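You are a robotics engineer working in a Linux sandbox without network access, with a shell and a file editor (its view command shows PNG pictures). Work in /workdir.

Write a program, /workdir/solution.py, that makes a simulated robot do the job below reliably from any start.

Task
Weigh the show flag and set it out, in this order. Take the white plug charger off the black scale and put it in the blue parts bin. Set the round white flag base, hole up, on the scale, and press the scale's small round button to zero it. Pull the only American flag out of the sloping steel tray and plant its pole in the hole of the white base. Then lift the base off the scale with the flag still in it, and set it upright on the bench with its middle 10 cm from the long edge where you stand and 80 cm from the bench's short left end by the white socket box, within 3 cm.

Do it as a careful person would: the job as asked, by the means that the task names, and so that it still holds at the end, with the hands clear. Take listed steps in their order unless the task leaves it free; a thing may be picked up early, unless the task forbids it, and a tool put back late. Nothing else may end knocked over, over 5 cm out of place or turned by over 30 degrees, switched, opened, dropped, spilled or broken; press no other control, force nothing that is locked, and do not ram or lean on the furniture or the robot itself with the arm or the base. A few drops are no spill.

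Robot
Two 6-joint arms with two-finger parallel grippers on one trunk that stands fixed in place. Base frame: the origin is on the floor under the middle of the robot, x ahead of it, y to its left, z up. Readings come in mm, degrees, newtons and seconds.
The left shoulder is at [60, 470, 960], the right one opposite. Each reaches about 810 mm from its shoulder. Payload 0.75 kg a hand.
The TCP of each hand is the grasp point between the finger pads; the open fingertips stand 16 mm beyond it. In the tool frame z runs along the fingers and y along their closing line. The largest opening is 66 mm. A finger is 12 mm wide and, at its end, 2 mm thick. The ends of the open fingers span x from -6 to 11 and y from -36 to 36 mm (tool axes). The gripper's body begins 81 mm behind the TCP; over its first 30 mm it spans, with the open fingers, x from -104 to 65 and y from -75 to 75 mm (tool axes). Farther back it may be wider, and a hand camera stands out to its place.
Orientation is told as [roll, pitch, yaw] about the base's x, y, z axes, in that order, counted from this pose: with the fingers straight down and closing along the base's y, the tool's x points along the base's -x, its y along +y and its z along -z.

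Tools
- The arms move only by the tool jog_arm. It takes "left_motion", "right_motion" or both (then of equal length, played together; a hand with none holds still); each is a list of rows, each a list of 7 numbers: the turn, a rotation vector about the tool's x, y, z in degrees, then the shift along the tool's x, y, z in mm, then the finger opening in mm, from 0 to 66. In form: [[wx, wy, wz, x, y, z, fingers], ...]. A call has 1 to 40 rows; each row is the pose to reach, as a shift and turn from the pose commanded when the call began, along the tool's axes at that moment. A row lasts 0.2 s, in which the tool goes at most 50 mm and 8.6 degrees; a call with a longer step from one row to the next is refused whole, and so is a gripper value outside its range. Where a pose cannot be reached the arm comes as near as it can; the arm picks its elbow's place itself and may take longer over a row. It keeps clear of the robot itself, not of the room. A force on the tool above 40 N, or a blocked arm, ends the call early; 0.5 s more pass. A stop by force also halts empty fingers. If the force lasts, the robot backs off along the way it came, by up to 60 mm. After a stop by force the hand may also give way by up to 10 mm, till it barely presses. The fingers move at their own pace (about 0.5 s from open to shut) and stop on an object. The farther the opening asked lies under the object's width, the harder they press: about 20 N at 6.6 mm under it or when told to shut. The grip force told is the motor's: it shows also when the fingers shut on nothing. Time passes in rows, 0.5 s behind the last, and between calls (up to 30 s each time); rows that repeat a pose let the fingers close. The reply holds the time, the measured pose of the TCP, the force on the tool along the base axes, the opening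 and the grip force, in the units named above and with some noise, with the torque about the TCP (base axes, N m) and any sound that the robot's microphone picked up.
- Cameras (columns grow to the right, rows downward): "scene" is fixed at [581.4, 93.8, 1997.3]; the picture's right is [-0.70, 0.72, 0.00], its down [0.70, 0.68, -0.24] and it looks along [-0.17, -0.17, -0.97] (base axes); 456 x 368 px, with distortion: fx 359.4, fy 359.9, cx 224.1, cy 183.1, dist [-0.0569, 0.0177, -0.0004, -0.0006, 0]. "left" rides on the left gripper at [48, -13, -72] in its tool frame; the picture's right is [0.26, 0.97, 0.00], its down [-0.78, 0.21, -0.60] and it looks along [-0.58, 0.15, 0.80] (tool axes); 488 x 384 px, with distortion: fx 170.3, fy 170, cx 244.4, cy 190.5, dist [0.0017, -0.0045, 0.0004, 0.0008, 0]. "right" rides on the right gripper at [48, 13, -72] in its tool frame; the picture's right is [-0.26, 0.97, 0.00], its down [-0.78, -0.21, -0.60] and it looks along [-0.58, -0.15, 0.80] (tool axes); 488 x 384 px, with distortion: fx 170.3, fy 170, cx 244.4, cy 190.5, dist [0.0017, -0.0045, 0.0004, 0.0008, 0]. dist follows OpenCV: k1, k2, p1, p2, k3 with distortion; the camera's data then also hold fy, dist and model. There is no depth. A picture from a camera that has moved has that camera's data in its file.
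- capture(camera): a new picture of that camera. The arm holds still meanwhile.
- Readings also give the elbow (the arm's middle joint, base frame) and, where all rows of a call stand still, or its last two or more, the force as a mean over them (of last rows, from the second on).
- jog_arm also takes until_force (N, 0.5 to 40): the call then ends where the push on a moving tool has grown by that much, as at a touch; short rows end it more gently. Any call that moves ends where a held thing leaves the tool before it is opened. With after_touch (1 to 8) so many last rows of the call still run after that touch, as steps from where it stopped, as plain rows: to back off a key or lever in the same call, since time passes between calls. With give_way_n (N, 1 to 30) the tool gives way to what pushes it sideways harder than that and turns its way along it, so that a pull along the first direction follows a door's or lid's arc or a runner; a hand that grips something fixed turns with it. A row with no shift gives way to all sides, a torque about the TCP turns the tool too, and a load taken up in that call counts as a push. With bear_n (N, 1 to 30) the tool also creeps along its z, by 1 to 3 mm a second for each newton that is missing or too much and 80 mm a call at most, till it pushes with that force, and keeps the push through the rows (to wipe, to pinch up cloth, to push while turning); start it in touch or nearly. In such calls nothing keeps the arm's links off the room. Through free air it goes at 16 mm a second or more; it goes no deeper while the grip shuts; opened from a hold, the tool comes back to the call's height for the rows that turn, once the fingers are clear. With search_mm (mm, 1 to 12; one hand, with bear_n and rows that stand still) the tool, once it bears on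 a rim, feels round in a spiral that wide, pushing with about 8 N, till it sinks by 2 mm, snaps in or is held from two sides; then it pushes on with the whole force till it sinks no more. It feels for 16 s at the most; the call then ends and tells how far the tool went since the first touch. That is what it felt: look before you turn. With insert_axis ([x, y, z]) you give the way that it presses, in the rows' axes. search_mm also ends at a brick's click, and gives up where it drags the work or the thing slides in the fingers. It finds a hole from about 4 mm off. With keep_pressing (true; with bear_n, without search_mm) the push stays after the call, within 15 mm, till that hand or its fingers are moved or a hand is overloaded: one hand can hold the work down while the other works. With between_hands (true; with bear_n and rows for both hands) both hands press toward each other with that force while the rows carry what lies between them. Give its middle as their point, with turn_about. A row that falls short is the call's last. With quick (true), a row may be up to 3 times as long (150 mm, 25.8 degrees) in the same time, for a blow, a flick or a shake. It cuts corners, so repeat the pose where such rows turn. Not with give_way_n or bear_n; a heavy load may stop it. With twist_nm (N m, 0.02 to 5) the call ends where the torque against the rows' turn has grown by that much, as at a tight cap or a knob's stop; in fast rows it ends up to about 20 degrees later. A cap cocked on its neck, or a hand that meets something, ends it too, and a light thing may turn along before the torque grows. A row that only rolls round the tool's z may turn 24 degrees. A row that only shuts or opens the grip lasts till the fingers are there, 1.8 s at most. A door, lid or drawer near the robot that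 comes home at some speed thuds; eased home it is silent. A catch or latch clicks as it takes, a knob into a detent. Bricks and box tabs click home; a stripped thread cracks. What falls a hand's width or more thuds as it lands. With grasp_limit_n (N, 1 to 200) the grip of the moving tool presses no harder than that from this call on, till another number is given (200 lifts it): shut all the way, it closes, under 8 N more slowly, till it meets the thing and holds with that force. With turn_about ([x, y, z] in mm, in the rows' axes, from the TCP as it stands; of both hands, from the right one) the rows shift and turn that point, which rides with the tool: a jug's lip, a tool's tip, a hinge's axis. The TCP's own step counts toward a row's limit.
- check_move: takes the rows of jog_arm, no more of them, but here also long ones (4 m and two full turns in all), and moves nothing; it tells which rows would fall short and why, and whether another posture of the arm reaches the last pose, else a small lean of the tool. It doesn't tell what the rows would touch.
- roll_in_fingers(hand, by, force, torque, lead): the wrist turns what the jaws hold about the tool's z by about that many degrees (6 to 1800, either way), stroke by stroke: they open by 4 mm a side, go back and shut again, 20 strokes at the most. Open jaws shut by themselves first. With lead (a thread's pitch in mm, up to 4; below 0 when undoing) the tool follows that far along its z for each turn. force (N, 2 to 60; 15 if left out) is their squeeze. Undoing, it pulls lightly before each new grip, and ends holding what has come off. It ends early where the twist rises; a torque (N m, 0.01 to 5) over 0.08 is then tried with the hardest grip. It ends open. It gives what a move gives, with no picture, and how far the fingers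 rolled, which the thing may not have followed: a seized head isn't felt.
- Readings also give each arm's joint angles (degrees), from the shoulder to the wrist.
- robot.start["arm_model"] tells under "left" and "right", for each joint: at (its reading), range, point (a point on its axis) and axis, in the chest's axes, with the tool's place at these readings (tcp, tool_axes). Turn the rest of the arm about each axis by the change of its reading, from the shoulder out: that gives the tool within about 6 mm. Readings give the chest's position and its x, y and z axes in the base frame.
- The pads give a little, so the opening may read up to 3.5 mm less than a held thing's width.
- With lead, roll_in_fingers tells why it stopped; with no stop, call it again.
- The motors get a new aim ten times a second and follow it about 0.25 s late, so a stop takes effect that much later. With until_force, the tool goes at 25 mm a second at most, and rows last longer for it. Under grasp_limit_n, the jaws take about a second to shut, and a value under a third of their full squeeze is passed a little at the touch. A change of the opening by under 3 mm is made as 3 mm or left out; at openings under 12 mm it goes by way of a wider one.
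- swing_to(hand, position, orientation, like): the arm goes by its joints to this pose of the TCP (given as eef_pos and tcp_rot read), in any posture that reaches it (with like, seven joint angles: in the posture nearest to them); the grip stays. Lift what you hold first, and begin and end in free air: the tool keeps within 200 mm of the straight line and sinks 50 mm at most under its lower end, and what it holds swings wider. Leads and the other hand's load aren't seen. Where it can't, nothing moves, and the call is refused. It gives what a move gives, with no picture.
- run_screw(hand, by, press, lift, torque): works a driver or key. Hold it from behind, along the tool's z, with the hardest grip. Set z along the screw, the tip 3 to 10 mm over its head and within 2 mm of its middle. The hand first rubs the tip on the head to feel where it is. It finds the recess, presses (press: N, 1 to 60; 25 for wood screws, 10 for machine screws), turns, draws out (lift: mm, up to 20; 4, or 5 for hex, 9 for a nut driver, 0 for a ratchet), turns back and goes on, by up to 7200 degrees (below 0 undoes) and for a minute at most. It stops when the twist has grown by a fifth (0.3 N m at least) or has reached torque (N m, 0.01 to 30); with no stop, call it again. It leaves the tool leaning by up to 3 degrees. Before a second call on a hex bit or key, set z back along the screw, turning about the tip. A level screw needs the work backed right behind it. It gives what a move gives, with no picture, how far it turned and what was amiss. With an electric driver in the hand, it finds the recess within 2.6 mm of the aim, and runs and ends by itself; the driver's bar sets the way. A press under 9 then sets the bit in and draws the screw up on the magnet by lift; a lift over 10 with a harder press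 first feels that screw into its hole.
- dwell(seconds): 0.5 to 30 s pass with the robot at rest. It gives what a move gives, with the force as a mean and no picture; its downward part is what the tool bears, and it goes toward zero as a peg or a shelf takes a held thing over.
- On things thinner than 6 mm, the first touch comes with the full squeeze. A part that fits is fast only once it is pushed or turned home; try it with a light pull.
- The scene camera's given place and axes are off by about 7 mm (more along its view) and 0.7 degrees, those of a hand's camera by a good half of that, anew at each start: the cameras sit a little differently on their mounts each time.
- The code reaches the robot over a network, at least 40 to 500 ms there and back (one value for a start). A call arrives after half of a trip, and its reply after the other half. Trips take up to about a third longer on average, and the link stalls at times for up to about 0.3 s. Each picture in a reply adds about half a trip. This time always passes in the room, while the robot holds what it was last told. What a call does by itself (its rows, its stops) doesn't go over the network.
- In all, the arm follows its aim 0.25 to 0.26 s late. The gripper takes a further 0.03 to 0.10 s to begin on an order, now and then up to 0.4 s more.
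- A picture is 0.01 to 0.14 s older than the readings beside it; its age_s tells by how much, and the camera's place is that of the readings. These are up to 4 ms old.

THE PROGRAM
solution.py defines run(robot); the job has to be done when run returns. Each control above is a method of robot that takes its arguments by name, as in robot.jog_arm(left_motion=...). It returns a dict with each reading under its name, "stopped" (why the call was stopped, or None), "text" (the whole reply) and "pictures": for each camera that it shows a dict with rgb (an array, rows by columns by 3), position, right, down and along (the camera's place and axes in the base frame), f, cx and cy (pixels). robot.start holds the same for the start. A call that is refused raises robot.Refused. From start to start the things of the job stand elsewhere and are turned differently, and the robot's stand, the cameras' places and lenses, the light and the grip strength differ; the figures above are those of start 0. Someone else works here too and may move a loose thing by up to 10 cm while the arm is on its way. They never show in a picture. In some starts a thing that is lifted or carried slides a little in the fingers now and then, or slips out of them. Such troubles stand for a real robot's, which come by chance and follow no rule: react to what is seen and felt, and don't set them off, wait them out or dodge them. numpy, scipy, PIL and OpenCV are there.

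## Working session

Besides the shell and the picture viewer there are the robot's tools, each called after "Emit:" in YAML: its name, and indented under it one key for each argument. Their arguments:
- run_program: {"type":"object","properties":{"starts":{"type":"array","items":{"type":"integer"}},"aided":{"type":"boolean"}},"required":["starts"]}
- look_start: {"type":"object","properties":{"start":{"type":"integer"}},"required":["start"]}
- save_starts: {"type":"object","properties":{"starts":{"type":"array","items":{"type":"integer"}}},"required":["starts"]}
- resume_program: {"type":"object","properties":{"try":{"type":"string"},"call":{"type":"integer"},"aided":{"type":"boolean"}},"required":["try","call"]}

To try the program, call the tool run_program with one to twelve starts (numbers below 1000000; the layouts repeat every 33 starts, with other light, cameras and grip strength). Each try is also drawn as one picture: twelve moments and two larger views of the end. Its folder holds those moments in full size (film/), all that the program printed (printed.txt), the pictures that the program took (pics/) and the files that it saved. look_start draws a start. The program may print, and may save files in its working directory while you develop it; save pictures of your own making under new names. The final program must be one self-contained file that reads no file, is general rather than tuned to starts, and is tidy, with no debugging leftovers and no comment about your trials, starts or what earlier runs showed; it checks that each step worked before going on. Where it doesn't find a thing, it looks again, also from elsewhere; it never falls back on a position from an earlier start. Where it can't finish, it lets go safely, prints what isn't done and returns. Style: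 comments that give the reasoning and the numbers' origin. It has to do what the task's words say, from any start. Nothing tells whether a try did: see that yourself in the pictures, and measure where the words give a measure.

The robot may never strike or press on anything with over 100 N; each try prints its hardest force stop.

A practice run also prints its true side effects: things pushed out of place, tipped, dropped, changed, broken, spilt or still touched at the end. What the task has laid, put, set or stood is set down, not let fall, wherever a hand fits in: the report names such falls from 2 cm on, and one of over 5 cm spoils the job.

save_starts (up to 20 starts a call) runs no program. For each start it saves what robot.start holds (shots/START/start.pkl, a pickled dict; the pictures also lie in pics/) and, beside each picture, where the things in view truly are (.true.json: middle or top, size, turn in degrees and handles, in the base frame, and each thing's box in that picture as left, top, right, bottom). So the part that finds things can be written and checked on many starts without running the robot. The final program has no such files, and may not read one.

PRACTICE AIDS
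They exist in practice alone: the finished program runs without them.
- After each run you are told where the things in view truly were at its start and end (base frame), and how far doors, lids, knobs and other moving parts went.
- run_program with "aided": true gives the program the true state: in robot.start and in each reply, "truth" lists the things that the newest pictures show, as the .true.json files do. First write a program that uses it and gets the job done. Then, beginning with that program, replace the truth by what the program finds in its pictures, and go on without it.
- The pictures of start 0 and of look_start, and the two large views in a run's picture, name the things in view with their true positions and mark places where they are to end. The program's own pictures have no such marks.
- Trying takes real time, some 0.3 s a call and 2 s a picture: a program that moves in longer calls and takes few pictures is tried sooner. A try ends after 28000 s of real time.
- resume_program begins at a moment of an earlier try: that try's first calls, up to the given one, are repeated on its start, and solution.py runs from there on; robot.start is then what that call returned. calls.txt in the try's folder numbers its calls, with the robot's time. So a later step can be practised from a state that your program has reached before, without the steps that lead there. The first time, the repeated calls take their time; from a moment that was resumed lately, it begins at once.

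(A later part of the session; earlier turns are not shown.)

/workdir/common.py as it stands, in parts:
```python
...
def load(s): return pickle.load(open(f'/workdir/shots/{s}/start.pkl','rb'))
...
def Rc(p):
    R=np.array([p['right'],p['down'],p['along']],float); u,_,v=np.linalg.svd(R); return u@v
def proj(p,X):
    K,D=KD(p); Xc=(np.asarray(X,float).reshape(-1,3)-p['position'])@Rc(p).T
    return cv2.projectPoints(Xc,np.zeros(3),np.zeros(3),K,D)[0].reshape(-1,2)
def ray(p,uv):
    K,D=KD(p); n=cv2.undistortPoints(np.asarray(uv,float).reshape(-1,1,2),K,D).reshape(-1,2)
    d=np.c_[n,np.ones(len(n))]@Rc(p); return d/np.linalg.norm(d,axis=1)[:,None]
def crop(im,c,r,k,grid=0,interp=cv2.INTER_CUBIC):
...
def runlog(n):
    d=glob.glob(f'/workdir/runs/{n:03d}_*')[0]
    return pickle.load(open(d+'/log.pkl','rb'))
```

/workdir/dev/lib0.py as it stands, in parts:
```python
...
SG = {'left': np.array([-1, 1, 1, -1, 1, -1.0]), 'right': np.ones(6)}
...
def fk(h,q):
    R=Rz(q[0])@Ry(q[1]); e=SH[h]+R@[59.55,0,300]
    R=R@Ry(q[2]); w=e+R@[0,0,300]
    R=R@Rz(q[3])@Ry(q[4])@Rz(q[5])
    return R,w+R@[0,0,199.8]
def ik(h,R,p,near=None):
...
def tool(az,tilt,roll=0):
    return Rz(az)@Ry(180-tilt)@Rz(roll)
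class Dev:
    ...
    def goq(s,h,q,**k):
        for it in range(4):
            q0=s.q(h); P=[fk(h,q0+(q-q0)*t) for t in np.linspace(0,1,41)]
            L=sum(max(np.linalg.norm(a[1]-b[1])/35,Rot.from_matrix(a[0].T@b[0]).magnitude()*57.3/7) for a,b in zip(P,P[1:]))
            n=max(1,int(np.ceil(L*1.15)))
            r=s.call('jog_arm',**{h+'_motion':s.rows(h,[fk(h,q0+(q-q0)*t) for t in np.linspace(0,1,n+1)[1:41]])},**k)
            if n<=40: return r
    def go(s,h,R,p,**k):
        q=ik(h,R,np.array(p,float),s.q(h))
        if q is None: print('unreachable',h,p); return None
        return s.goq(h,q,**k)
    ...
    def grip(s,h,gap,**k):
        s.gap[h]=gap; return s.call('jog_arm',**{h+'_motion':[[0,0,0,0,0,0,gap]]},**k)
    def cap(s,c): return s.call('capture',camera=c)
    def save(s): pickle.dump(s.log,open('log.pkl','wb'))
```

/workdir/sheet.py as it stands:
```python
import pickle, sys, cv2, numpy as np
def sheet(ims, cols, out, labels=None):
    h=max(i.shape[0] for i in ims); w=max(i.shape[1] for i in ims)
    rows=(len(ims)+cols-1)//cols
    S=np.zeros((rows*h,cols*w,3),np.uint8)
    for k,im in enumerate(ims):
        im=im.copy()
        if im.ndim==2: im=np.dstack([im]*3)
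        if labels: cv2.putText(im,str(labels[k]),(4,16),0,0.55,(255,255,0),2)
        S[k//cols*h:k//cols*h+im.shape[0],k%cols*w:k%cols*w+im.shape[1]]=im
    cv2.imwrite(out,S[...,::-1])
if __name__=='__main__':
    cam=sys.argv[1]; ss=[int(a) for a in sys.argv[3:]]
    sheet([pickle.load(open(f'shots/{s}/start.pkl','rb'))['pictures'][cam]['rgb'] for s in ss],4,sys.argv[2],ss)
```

View /workdir/v/a.png

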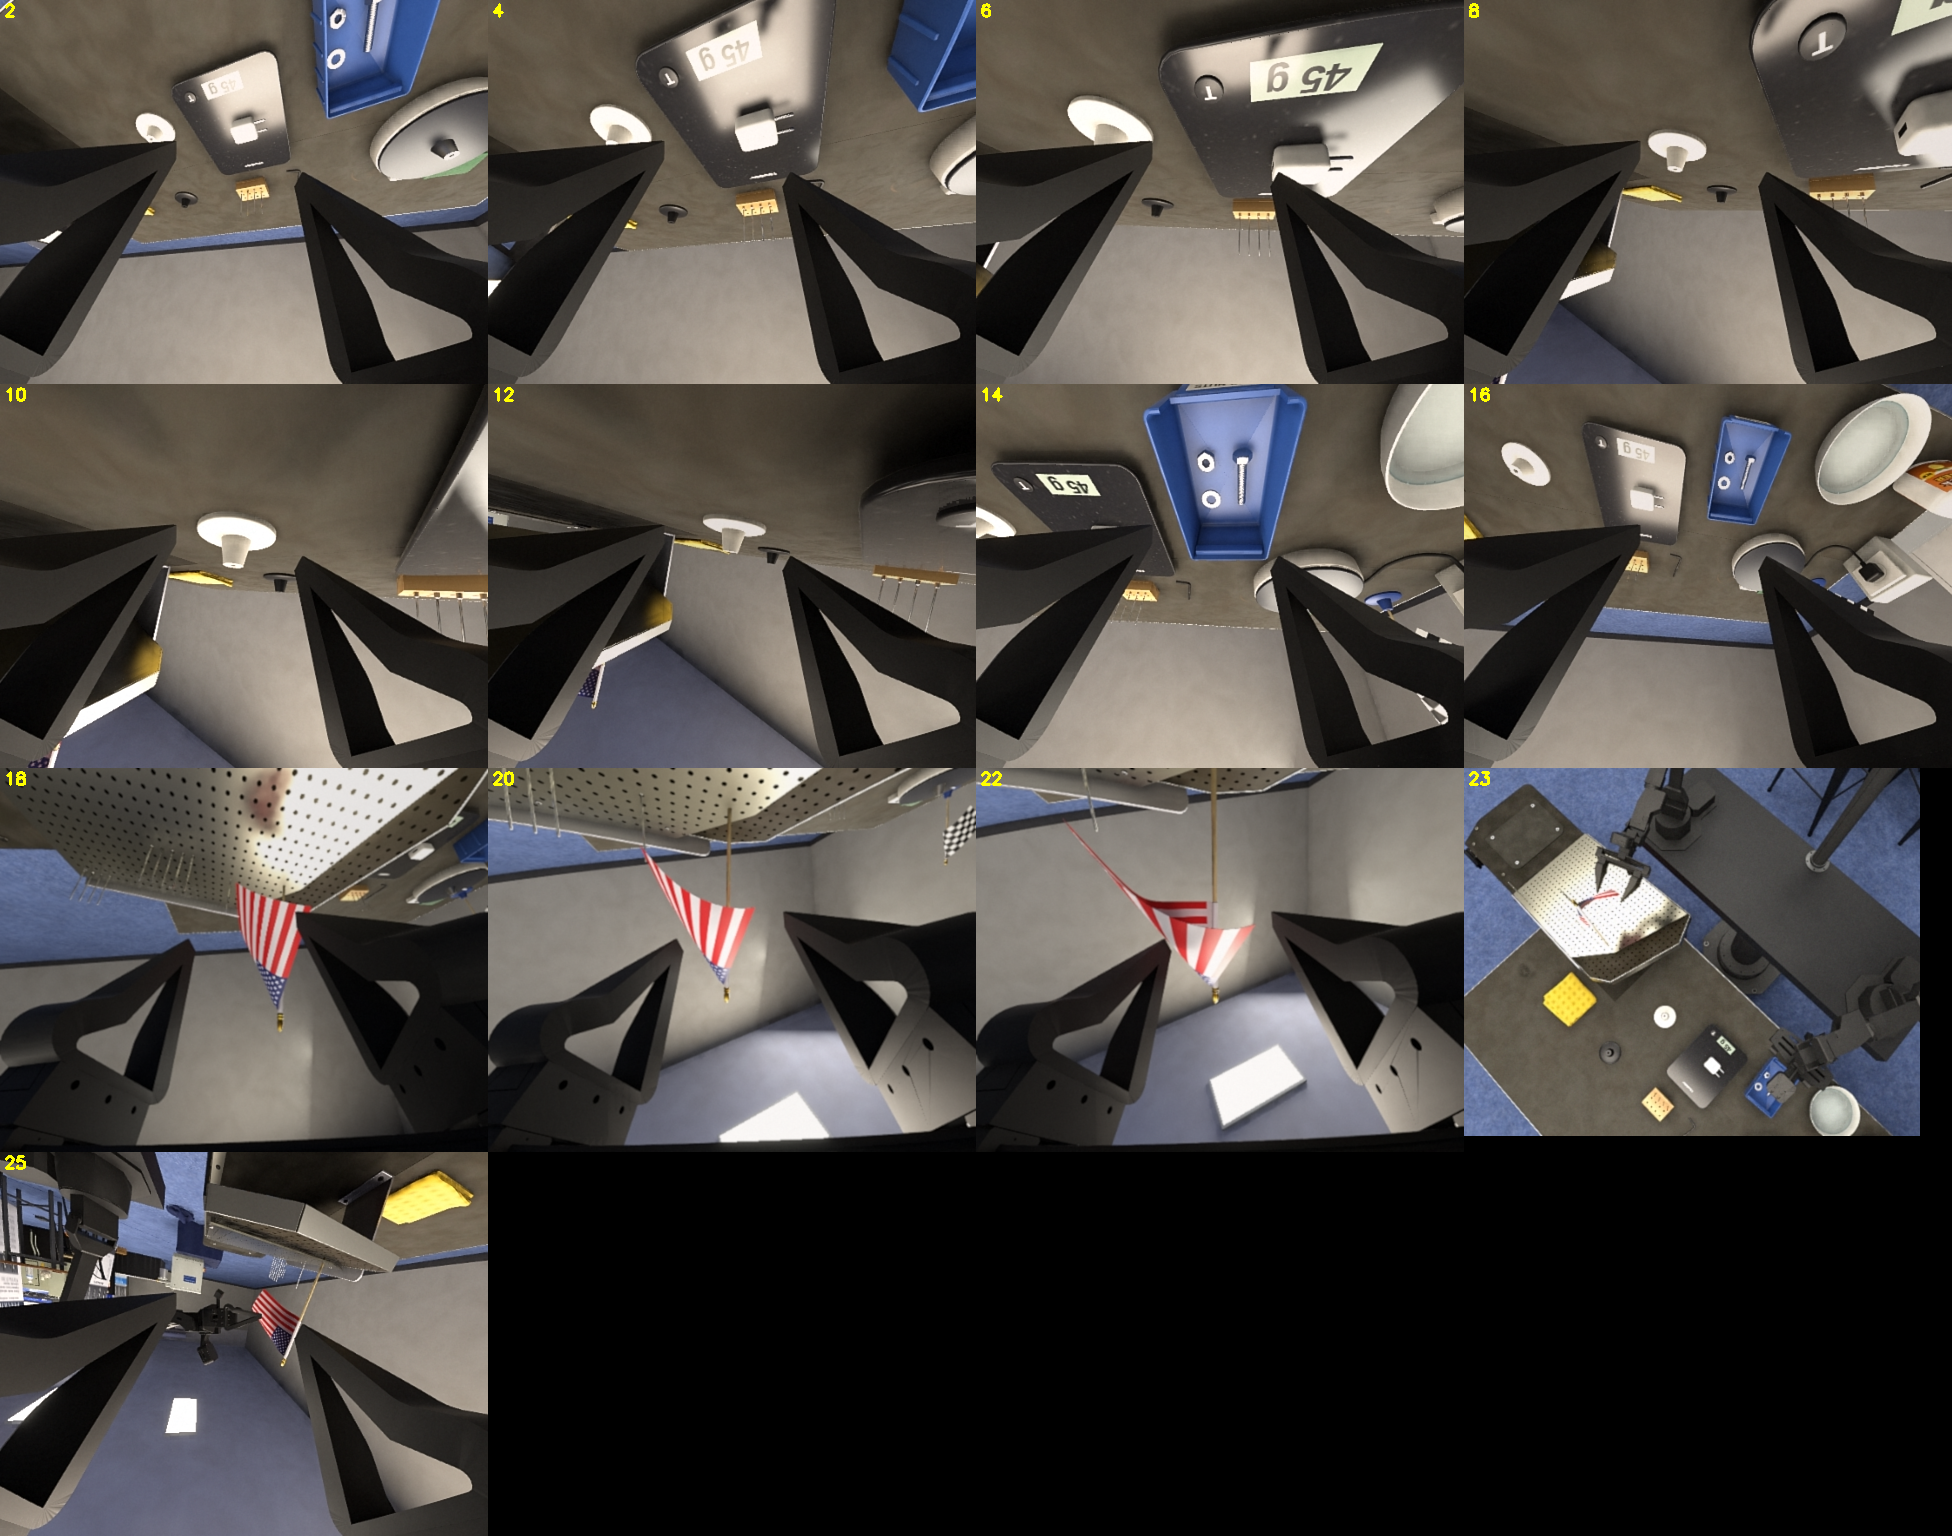

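```bash
cd /workdir; python3 - <<'E'
from common import *
L=runlog(4)
g=lambda i:list(L[i][2]['pictures'].values())[0]['rgb']
gam=lambda im:(255*(im/255.)**0.5).astype(np.uint8)
ims=[crop(g(10),(236,155),50,6,10),crop(g(12),(246,150),50,6,10),crop(gam(g(25)),(215,165),60,5,10),crop(g(22),(238,75),75,4,10),crop(g(25),(300,110),100,3,20),crop(g(8),(212,150),50,6,10)]
sheet(ims,3,'v/a.png')
E
```

```text
(no output)
```

View /workdir/v/a.png

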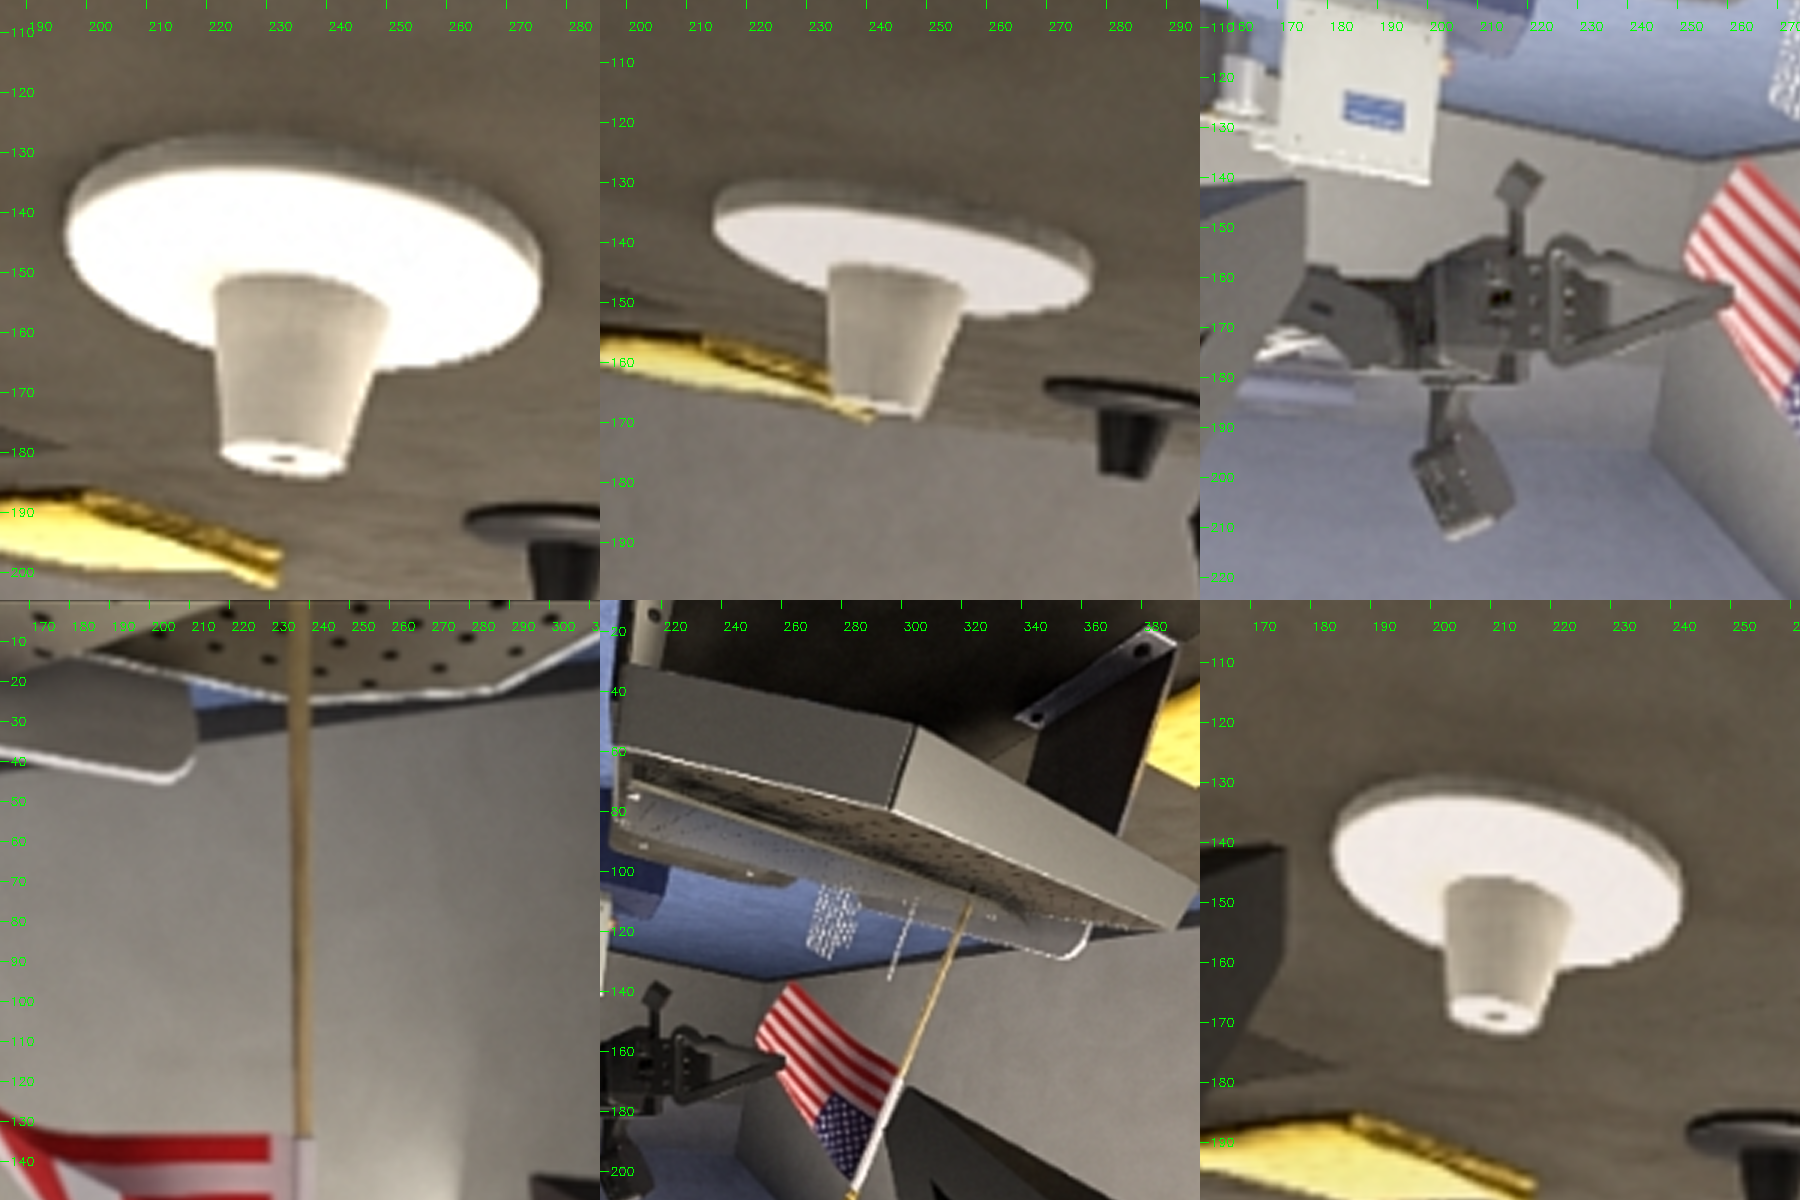

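View /workdir/runs/004_start0/film.png

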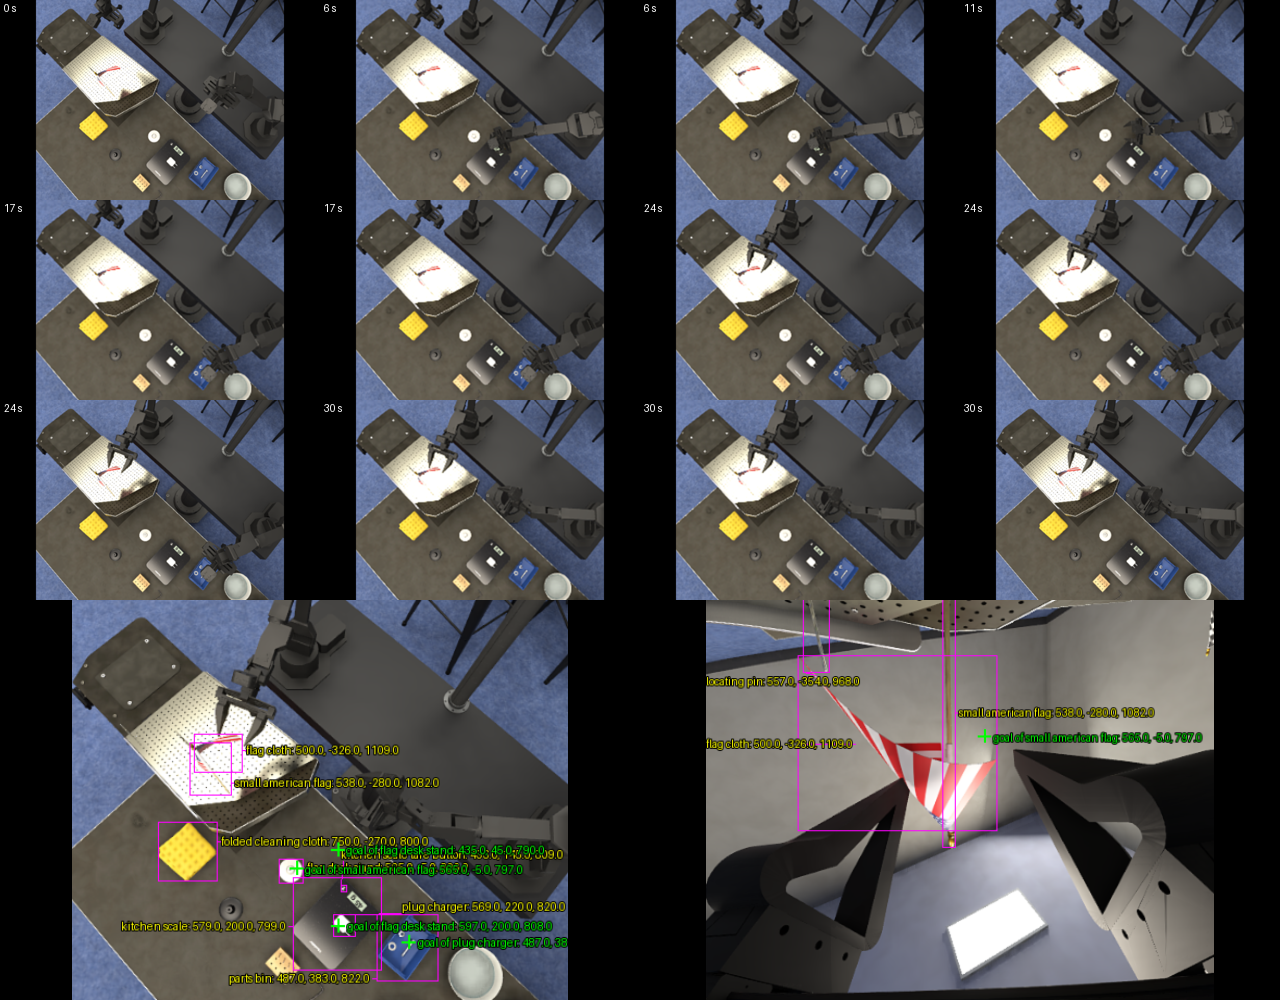

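```bash
cd /workdir; cat > dev/e2.py <<'E'
def run(robot):
    d=Dev(robot)
    rng=np.random.default_rng(1)
    try:
        for h,box,azs in (('right',([380,-170,960],[500,0,1100]),(15,75)),('left',([380,-60,900],[540,280,1080]),(-70,0))):
            q_home=d.q(h)
            n=0
            while n<32:
                p=rng.uniform(*box); az=rng.uniform(*azs); t=rng.uniform(-25,35); ro=rng.uniform(-40,40)
                if n>=22: t=rng.uniform(10,55); ro=rng.uniform(130,170)
                q=ik(h,tool(az,t,ro),p,d.q(h))
                if q is None or q[4]<15 or abs(q[3])>80: continue
                w=p-tool(az,t,ro)[:,2]*200
                if h=='right' and w[2]<1110: continue
                if n==22: d.go(h,tool(azs[0]/2+azs[1]/2,0,0),[380,(box[0][1]+box[1][1])/2,1100])
                d.goq(h,q); d.cap(h); n+=1
            d.go(h,tool(azs[0]/2+azs[1]/2,0,0),[380,(box[0][1]+box[1][1])/2,1100])
            for g in (66,50,30,15,0):
                d.grip(h,g); d.cap(h)
            d.grip(h,66)
            d.cap('scene')
            d.goq(h,q_home)
        d.cap('scene')
    finally:
        d.save()
E
cat dev/lib0.py dev/e2.py > solution.py
```

```text
(no output)
```

Emit:
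run_program:
  starts: [1]
  aided: true

```text
start 1: the program ran to its end; ended at 186 s after 159 calls; force stops 0; side effects: none; picture: runs/005_start1/film.png
truly, at the start (base frame, mm): plug charger middle [480.0, 86.0, 820.0], turned 90.0 degrees; parts bin middle [430.0, 216.0, 822.0], turned -90.0 degrees; flag desk stand middle [555.0, -126.0, 806.0], turned -102.0 degrees; kitchen scale pan top [508.0, 66.0, 808.0], turned -90.0 degrees; kitchen scale tare button middle [404.0, 11.0, 809.0], slid to -0.0 (shut 0.0, open 2.0); small american flag middle [539.0, -480.0, 1082.0], turned -57.0 degrees; white stand's hole top [555.0, -126.0, 797.0], turned -102.0 degrees; demo bench top [710.0, -40.0, 790.0], turned 90.0 degrees; degreaser spray trigger middle [397.0, 584.0, 1015.0], turned to -0.0 degrees (shut 0.0, open 20.0); degreaser spray middle [410.0, 550.0, 925.0], turned -70.0 degrees; sponge bowl middle [410.0, 375.0, 815.0], turned 90.0 degrees; flag cloth middle [500.0, -528.0, 1110.0], its own corners [[541.0, -486.0, 1093.0], [463.0, -561.0, 1035.0], [428.0, -497.0, 1094.0], [540.0, -510.0, 1191.0]], 41% lying open; display turntable plug middle [605.0, 579.0, 880.0], turned 0.0 degrees; bolt middle [430.0, 231.0, 803.0], turned 0.0 degrees
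truly, at the end (base frame, mm): plug charger middle [480.0, 86.0, 820.0], turned 90.0 degrees; parts bin middle [430.0, 216.0, 822.0], turned -90.0 degrees; flag desk stand middle [555.0, -126.0, 806.0], turned -102.0 degrees; kitchen scale pan top [508.0, 66.0, 808.0], turned -90.0 degrees; kitchen scale tare button middle [404.0, 11.0, 809.0], slid to -0.0 (shut 0.0, open 2.0); small american flag middle [539.0, -480.0, 1082.0], turned -57.0 degrees; white stand's hole top [555.0, -126.0, 797.0], turned -102.0 degrees; demo bench top [710.0, -40.0, 790.0], turned 90.0 degrees; degreaser spray middle [410.0, 550.0, 925.0], turned -70.0 degrees; sponge bowl middle [410.0, 375.0, 815.0], turned 90.0 degrees; flag cloth middle [500.0, -528.0, 1110.0], its own corners [[541.0, -486.0, 1093.0], [463.0, -561.0, 1035.0], [428.0, -497.0, 1094.0], [540.0, -510.0, 1191.0]], 41% lying open; display turntable plug middle [605.0, 579.0, 880.0], turned 0.0 degrees
truly, parts that move: kitchen scale tare button slides from 0 (shut) to 2 (open) mm: -0 at the start, -0 to -0 on the way, -0 at the end; degreaser spray trigger turns from 0 (shut) to 20 (open) degrees: -0 at the start, -0 to -0 on the way, -0 at the end; turntable plate turns from 0 (shut) to 360 (open) degrees: 0.3 at the start, 0.3 to 0.3 on the way, 0.3 at the end
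```

```bash
cd /workdir; python3 - <<'E'
from common import *
L=runlog(5)
C=[(i,list(r['pictures'].values())[0]['rgb']) for i,(n,k,r) in enumerate(L) if n=='capture']
print(len(C))
sel=C[0:32:4]+C[32:37:2]+C[37:38]+C[38:70:4]+C[70:75:2]+C[75:76]
sheet([cv2.resize(c[1],None,fx=.65,fy=.65,interpolation=cv2.INTER_AREA) for c in sel],6,'v/a.png',[c[0] for c in sel])
E
```

```text
77
```

View /workdir/v/a.png

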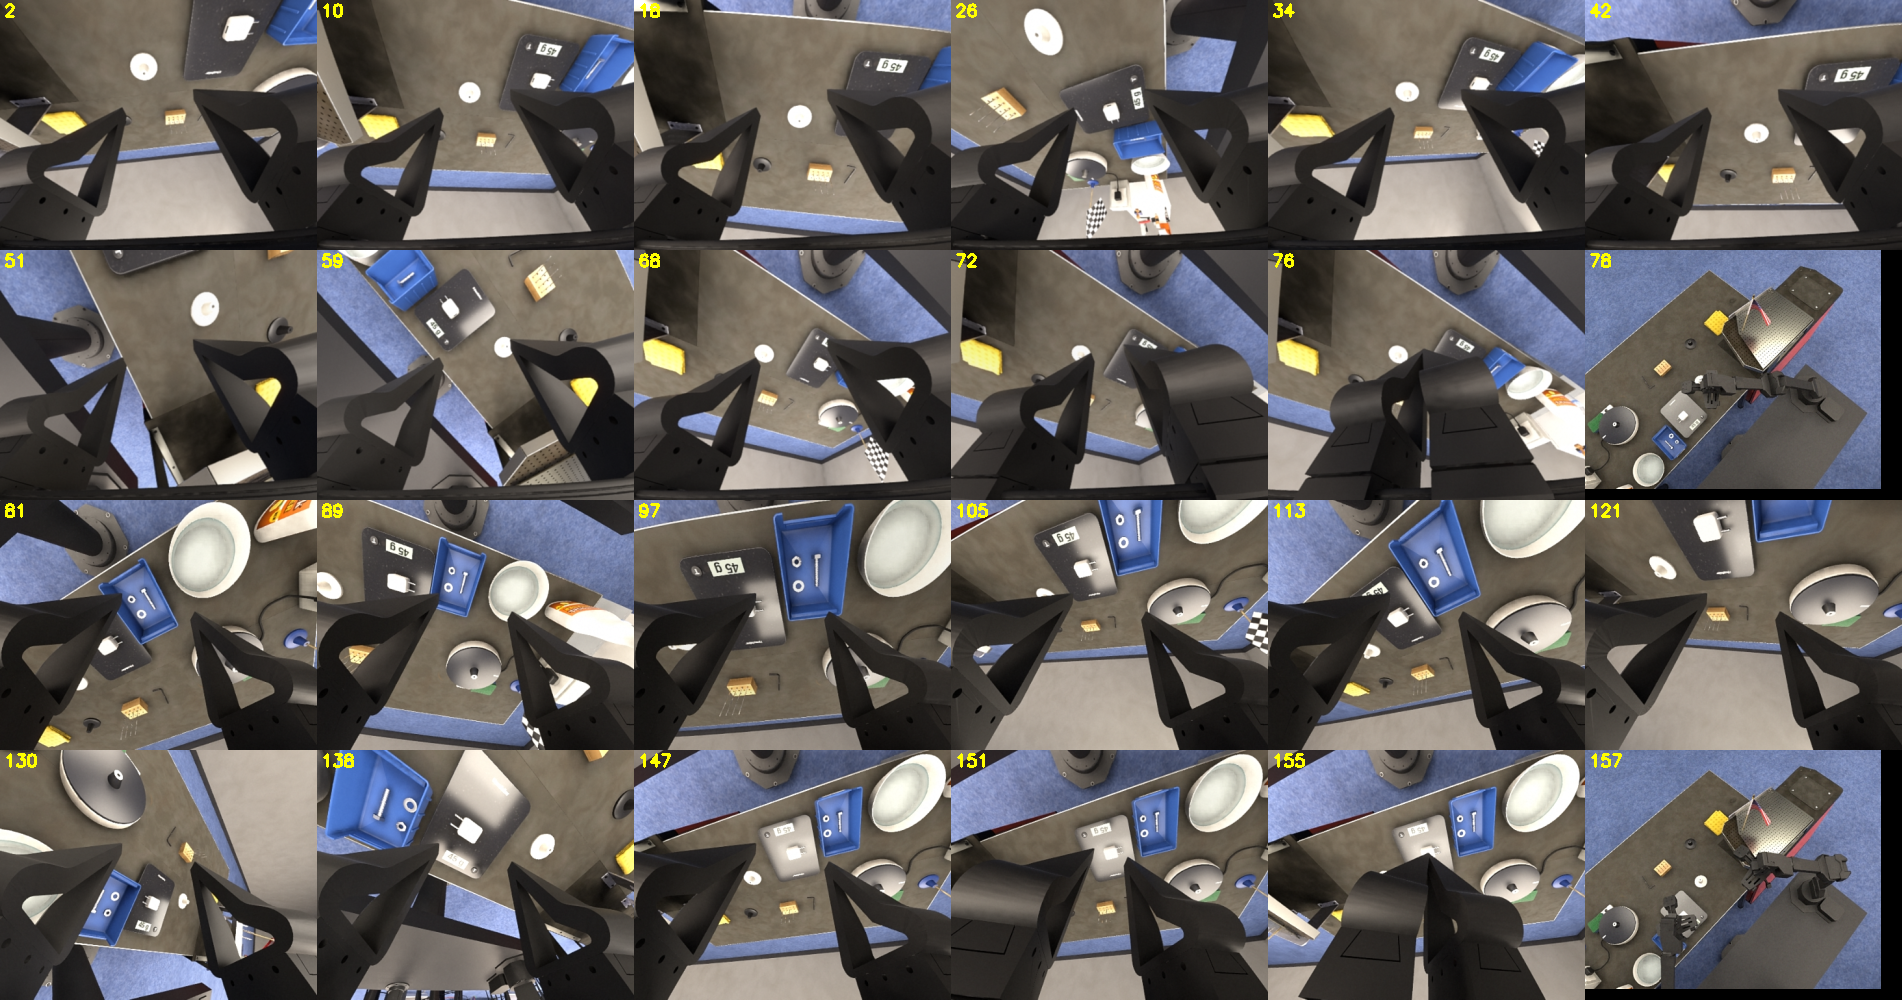

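```bash
cd /workdir; cat >> common.py <<'E'
def ortho(p,x0,x1,y0,y1,res,z=790.,img=None):
    xs=np.arange(x0,x1,res); ys=np.arange(y0,y1,res)
    X,Y=np.meshgrid(xs,ys,indexing='ij')
    P=np.stack([X,Y,np.full_like(X,z,dtype=float)],-1)
    C=(P-p['position'])@Rc(p).T
    ok=C[...,2]>10; zz=np.where(ok,C[...,2],1)
    x=C[...,0]/zz;y=C[...,1]/zz; r2=x*x+y*y; k1,k2,p1,p2,k3=p['dist']
    ok&=r2<4
    f=1+k1*r2+k2*r2*r2
    u=(x*f+2*p1*x*y+p2*(r2+2*x*x))*p['f']+p['cx']; v=(y*f+p1*(r2+2*y*y)+2*p2*x*y)*p['fy']+p['cy']
    u[~ok]=-10
    return cv2.remap(p['rgb'] if img is None else img,u.astype(np.float32),v.astype(np.float32),cv2.INTER_CUBIC)
E
python3 - <<'E'
from common import *
L=runlog(5)
ims=[]
for i in (10,18,51,97,147,78):
    p=list(L[i][2]['pictures'].values())[0]
    o=ortho(p,300,900,-350,350,1.2)
    g=np.log(o.astype(np.float32).mean(2)+5)
    hp=cv2.GaussianBlur(g,(0,0),2)-cv2.GaussianBlur(g,(0,0),10)
    ims.append(np.clip(128+hp*2500,0,255).astype(np.uint8))
sheet(ims,3,'v/a.png')
E
```

```text
(no output)
```

View /workdir/v/a.png

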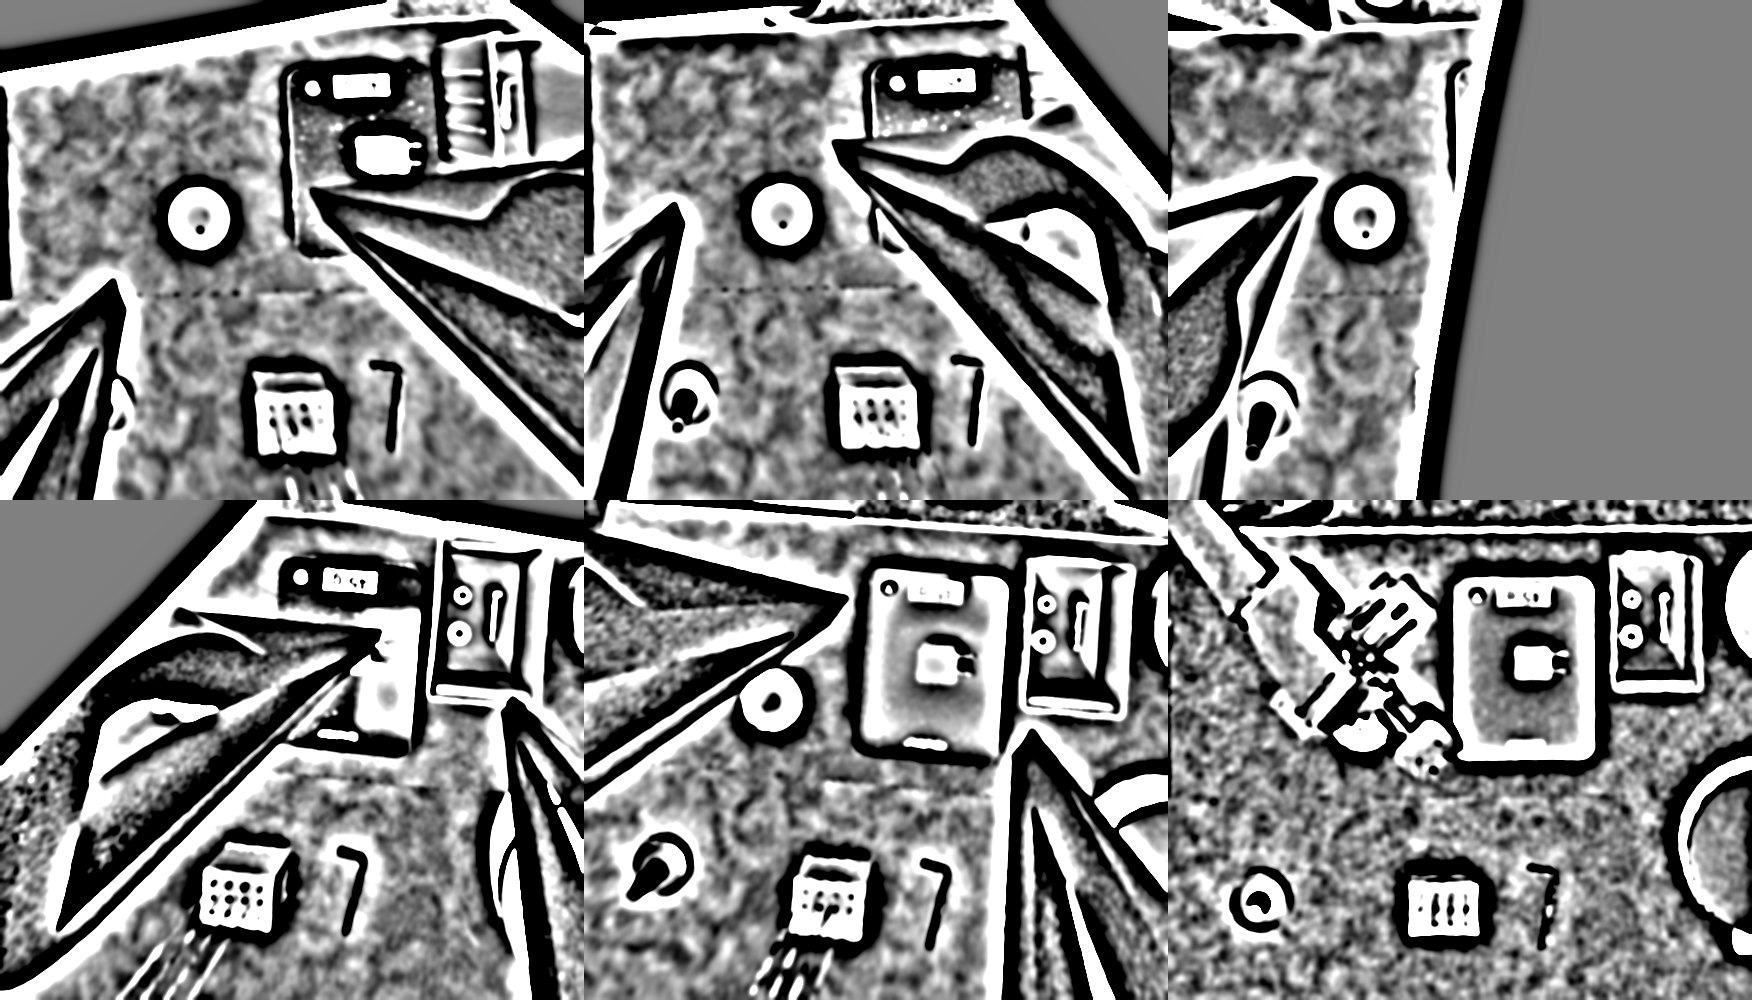

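```bash
cd /workdir; cat > ba1.py <<'E'
from common import *
import sys
sys.path.insert(0,'dev')
from lib0 import *
from scipy.optimize import least_squares
import itertools
def views(n):
    L=runlog(n); V=[]; last=L[0][2]
    for i,(nm,k,r) in enumerate(L):
        if 'left_eef_pos' in r: last=r
        if nm=='capture' and k['camera']!='scene' and last[k['camera']+'_finger_gap']>60:
            h=k['camera']; p=dict(r['pictures'][h]); p['h']=h; p['i']=i; p['q']=np.delete(last[h+'_joint angles'],2)*SG[h]; p['rd']=last
            p['pos0']=np.array(p['position']); p['R0']=Rc(p); V.append(p)
    return V
def setpose(p,R,t):
    p['right'],p['down'],p['along']=R; p['position']=t
def masks(V):
    for h in('left','right'):
        W=[p for p in V if p['h']==h]
        if not W: continue
        G=np.array([p['rgb'].mean(2) for p in W]); m=np.percentile(G,90,axis=0)<85
        m[:120]=0
        m=cv2.dilate(m.astype(np.uint8),np.ones((7,7),np.uint8))
        for p in W: p['mask']=1-m
        cv2.imwrite(f'v/mask_{h}.png',m*255)
if __name__=='__main__':
    n=int(sys.argv[1])
    V=views(n); masks(V)
    sift=cv2.SIFT_create(contrastThreshold=0.02)
    B=(250,950,-400,500); res=1.5
    for p in V:
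        o=ortho(p,*B,res,805.); m=ortho(p,*B,res,805.,img=p['mask']*255)>200
        m=cv2.erode(m.astype(np.uint8),np.ones((9,9),np.uint8))
        g=cv2.cvtColor(o,cv2.COLOR_RGB2GRAY)
        k,d=sift.detectAndCompute(g,m)
        X=np.array([[B[0]+a.pt[1]*res,B[2]+a.pt[0]*res,805.] for a in k]).reshape(-1,3)
        p['X']=X;p['des']=d;p['uv']=proj(p,X) if len(X) else None; p['ang']=np.array([a.angle for a in k])
    M=[]
    bf=cv2.BFMatcher()
    for a,b in itertools.combinations(range(len(V)),2):
        A,Bb=V[a],V[b]
        if len(A['X'])<3 or len(Bb['X'])<3: continue
        for m1,m2 in bf.knnMatch(A['des'],Bb['des'],k=2):
            if m1.distance<0.7*m2.distance and np.linalg.norm(A['X'][m1.queryIdx]-Bb['X'][m1.trainIdx])<70 and abs((A['ang'][m1.queryIdx]-Bb['ang'][m1.trainIdx]+180)%360-180)<25:
                M.append((a,b,*ray(A,A['uv'][m1.queryIdx])[0]@A['R0'].T,*ray(Bb,Bb['uv'][m1.trainIdx])[0]@Bb['R0'].T))
    M=np.array(M); print(len(V),len(M))
    pickle.dump((V,M),open(f'ba{n}.pkl','wb'))
E
time python3 ba1.py 5
cat > ba2.py <<'E'
from ba1 import *
V,M=pickle.load(open('ba5.pkl','rb'))
ia,ib=M[:,0].astype(int),M[:,1].astype(int); ra,rb=M[:,2:5],M[:,5:8]
def poses(x):
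    Rs=[];Ts=[]
    for p in V:
        y=x[:14] if p['h']=='left' else x[14:28]
        q=p['q']; R0,p0=fk(p['h'],q)
        dq=y[:6].copy()
        R1,p1=fk(p['h'],q+dq)
        D=R1@R0.T
        Rs.append(p['R0']@(R1@Rot.from_rotvec(y[6:9],degrees=True).as_matrix()@R0.T).T); Ts.append(p1+D@(p['pos0']-p0)+R1@y[9:12])
    return np.array(Rs),np.array(Ts)
def res(x):
    Rs,Ts=poses(x)
    a=np.einsum('ni,nij->nj',ra,Rs[ia]); b=np.einsum('ni,nij->nj',rb,Rs[ib])
    n=np.cross(a,b); s=np.linalg.norm(n,axis=1)
    e=((Ts[ib]-Ts[ia])*n).sum(1)/np.maximum(s,0.05)
    pri=np.tile(np.r_[[3]*6,[.4]*3,[4]*3,1,1],2)
    return np.r_[e,x/pri]
x=np.zeros(28)
for fs in (10,3,1):
    r=least_squares(res,x,loss='cauchy',f_scale=fs); x=r.x
    print(np.median(np.abs(r.fun[:len(M)])),x.reshape(2,-1).round(2))
pickle.dump(poses(x),open('p5.pkl','wb'))
E
time python3 ba2.py
```

```text
66 22080
0.5493547849022732 [[ 0.12  0.19 -0.51 -1.62 -0.43 -3.38  0.02 -0.35 -0.61  1.98  0.57 -1.21
  -0.    0.  ]
 [-0.26  0.15 -0.37 -0.34  1.49  2.95  0.13  0.65 -0.51 -1.78  0.65 -6.81
   0.    0.  ]]
0.5386432073261482 [[ 0.16  0.24 -0.52 -1.61 -0.44 -3.37  0.   -0.35 -0.64  2.02  0.46 -1.25
  -0.    0.  ]
 [-0.28  0.16 -0.31 -0.32  1.41  2.83  0.13  0.65 -0.38 -1.83  0.77 -6.69
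   0.    0.  ]]
0.5344565748541874 [[ 0.16  0.26 -0.53 -1.61 -0.44  1.72 -0.01 -0.35 -5.72  0.76 -4.   -1.29
  -0.   -0.  ]
 [-0.28  0.14 -0.27 -0.32  1.38  2.62  0.13  0.65 -0.17 -1.92  0.93 -6.5
   0.    0.  ]]
real	0m8.910s
user	0m10.075s
sys	0m1.073s

real	0m7.598s
user	0m11.051s
sys	0m0.144s
```

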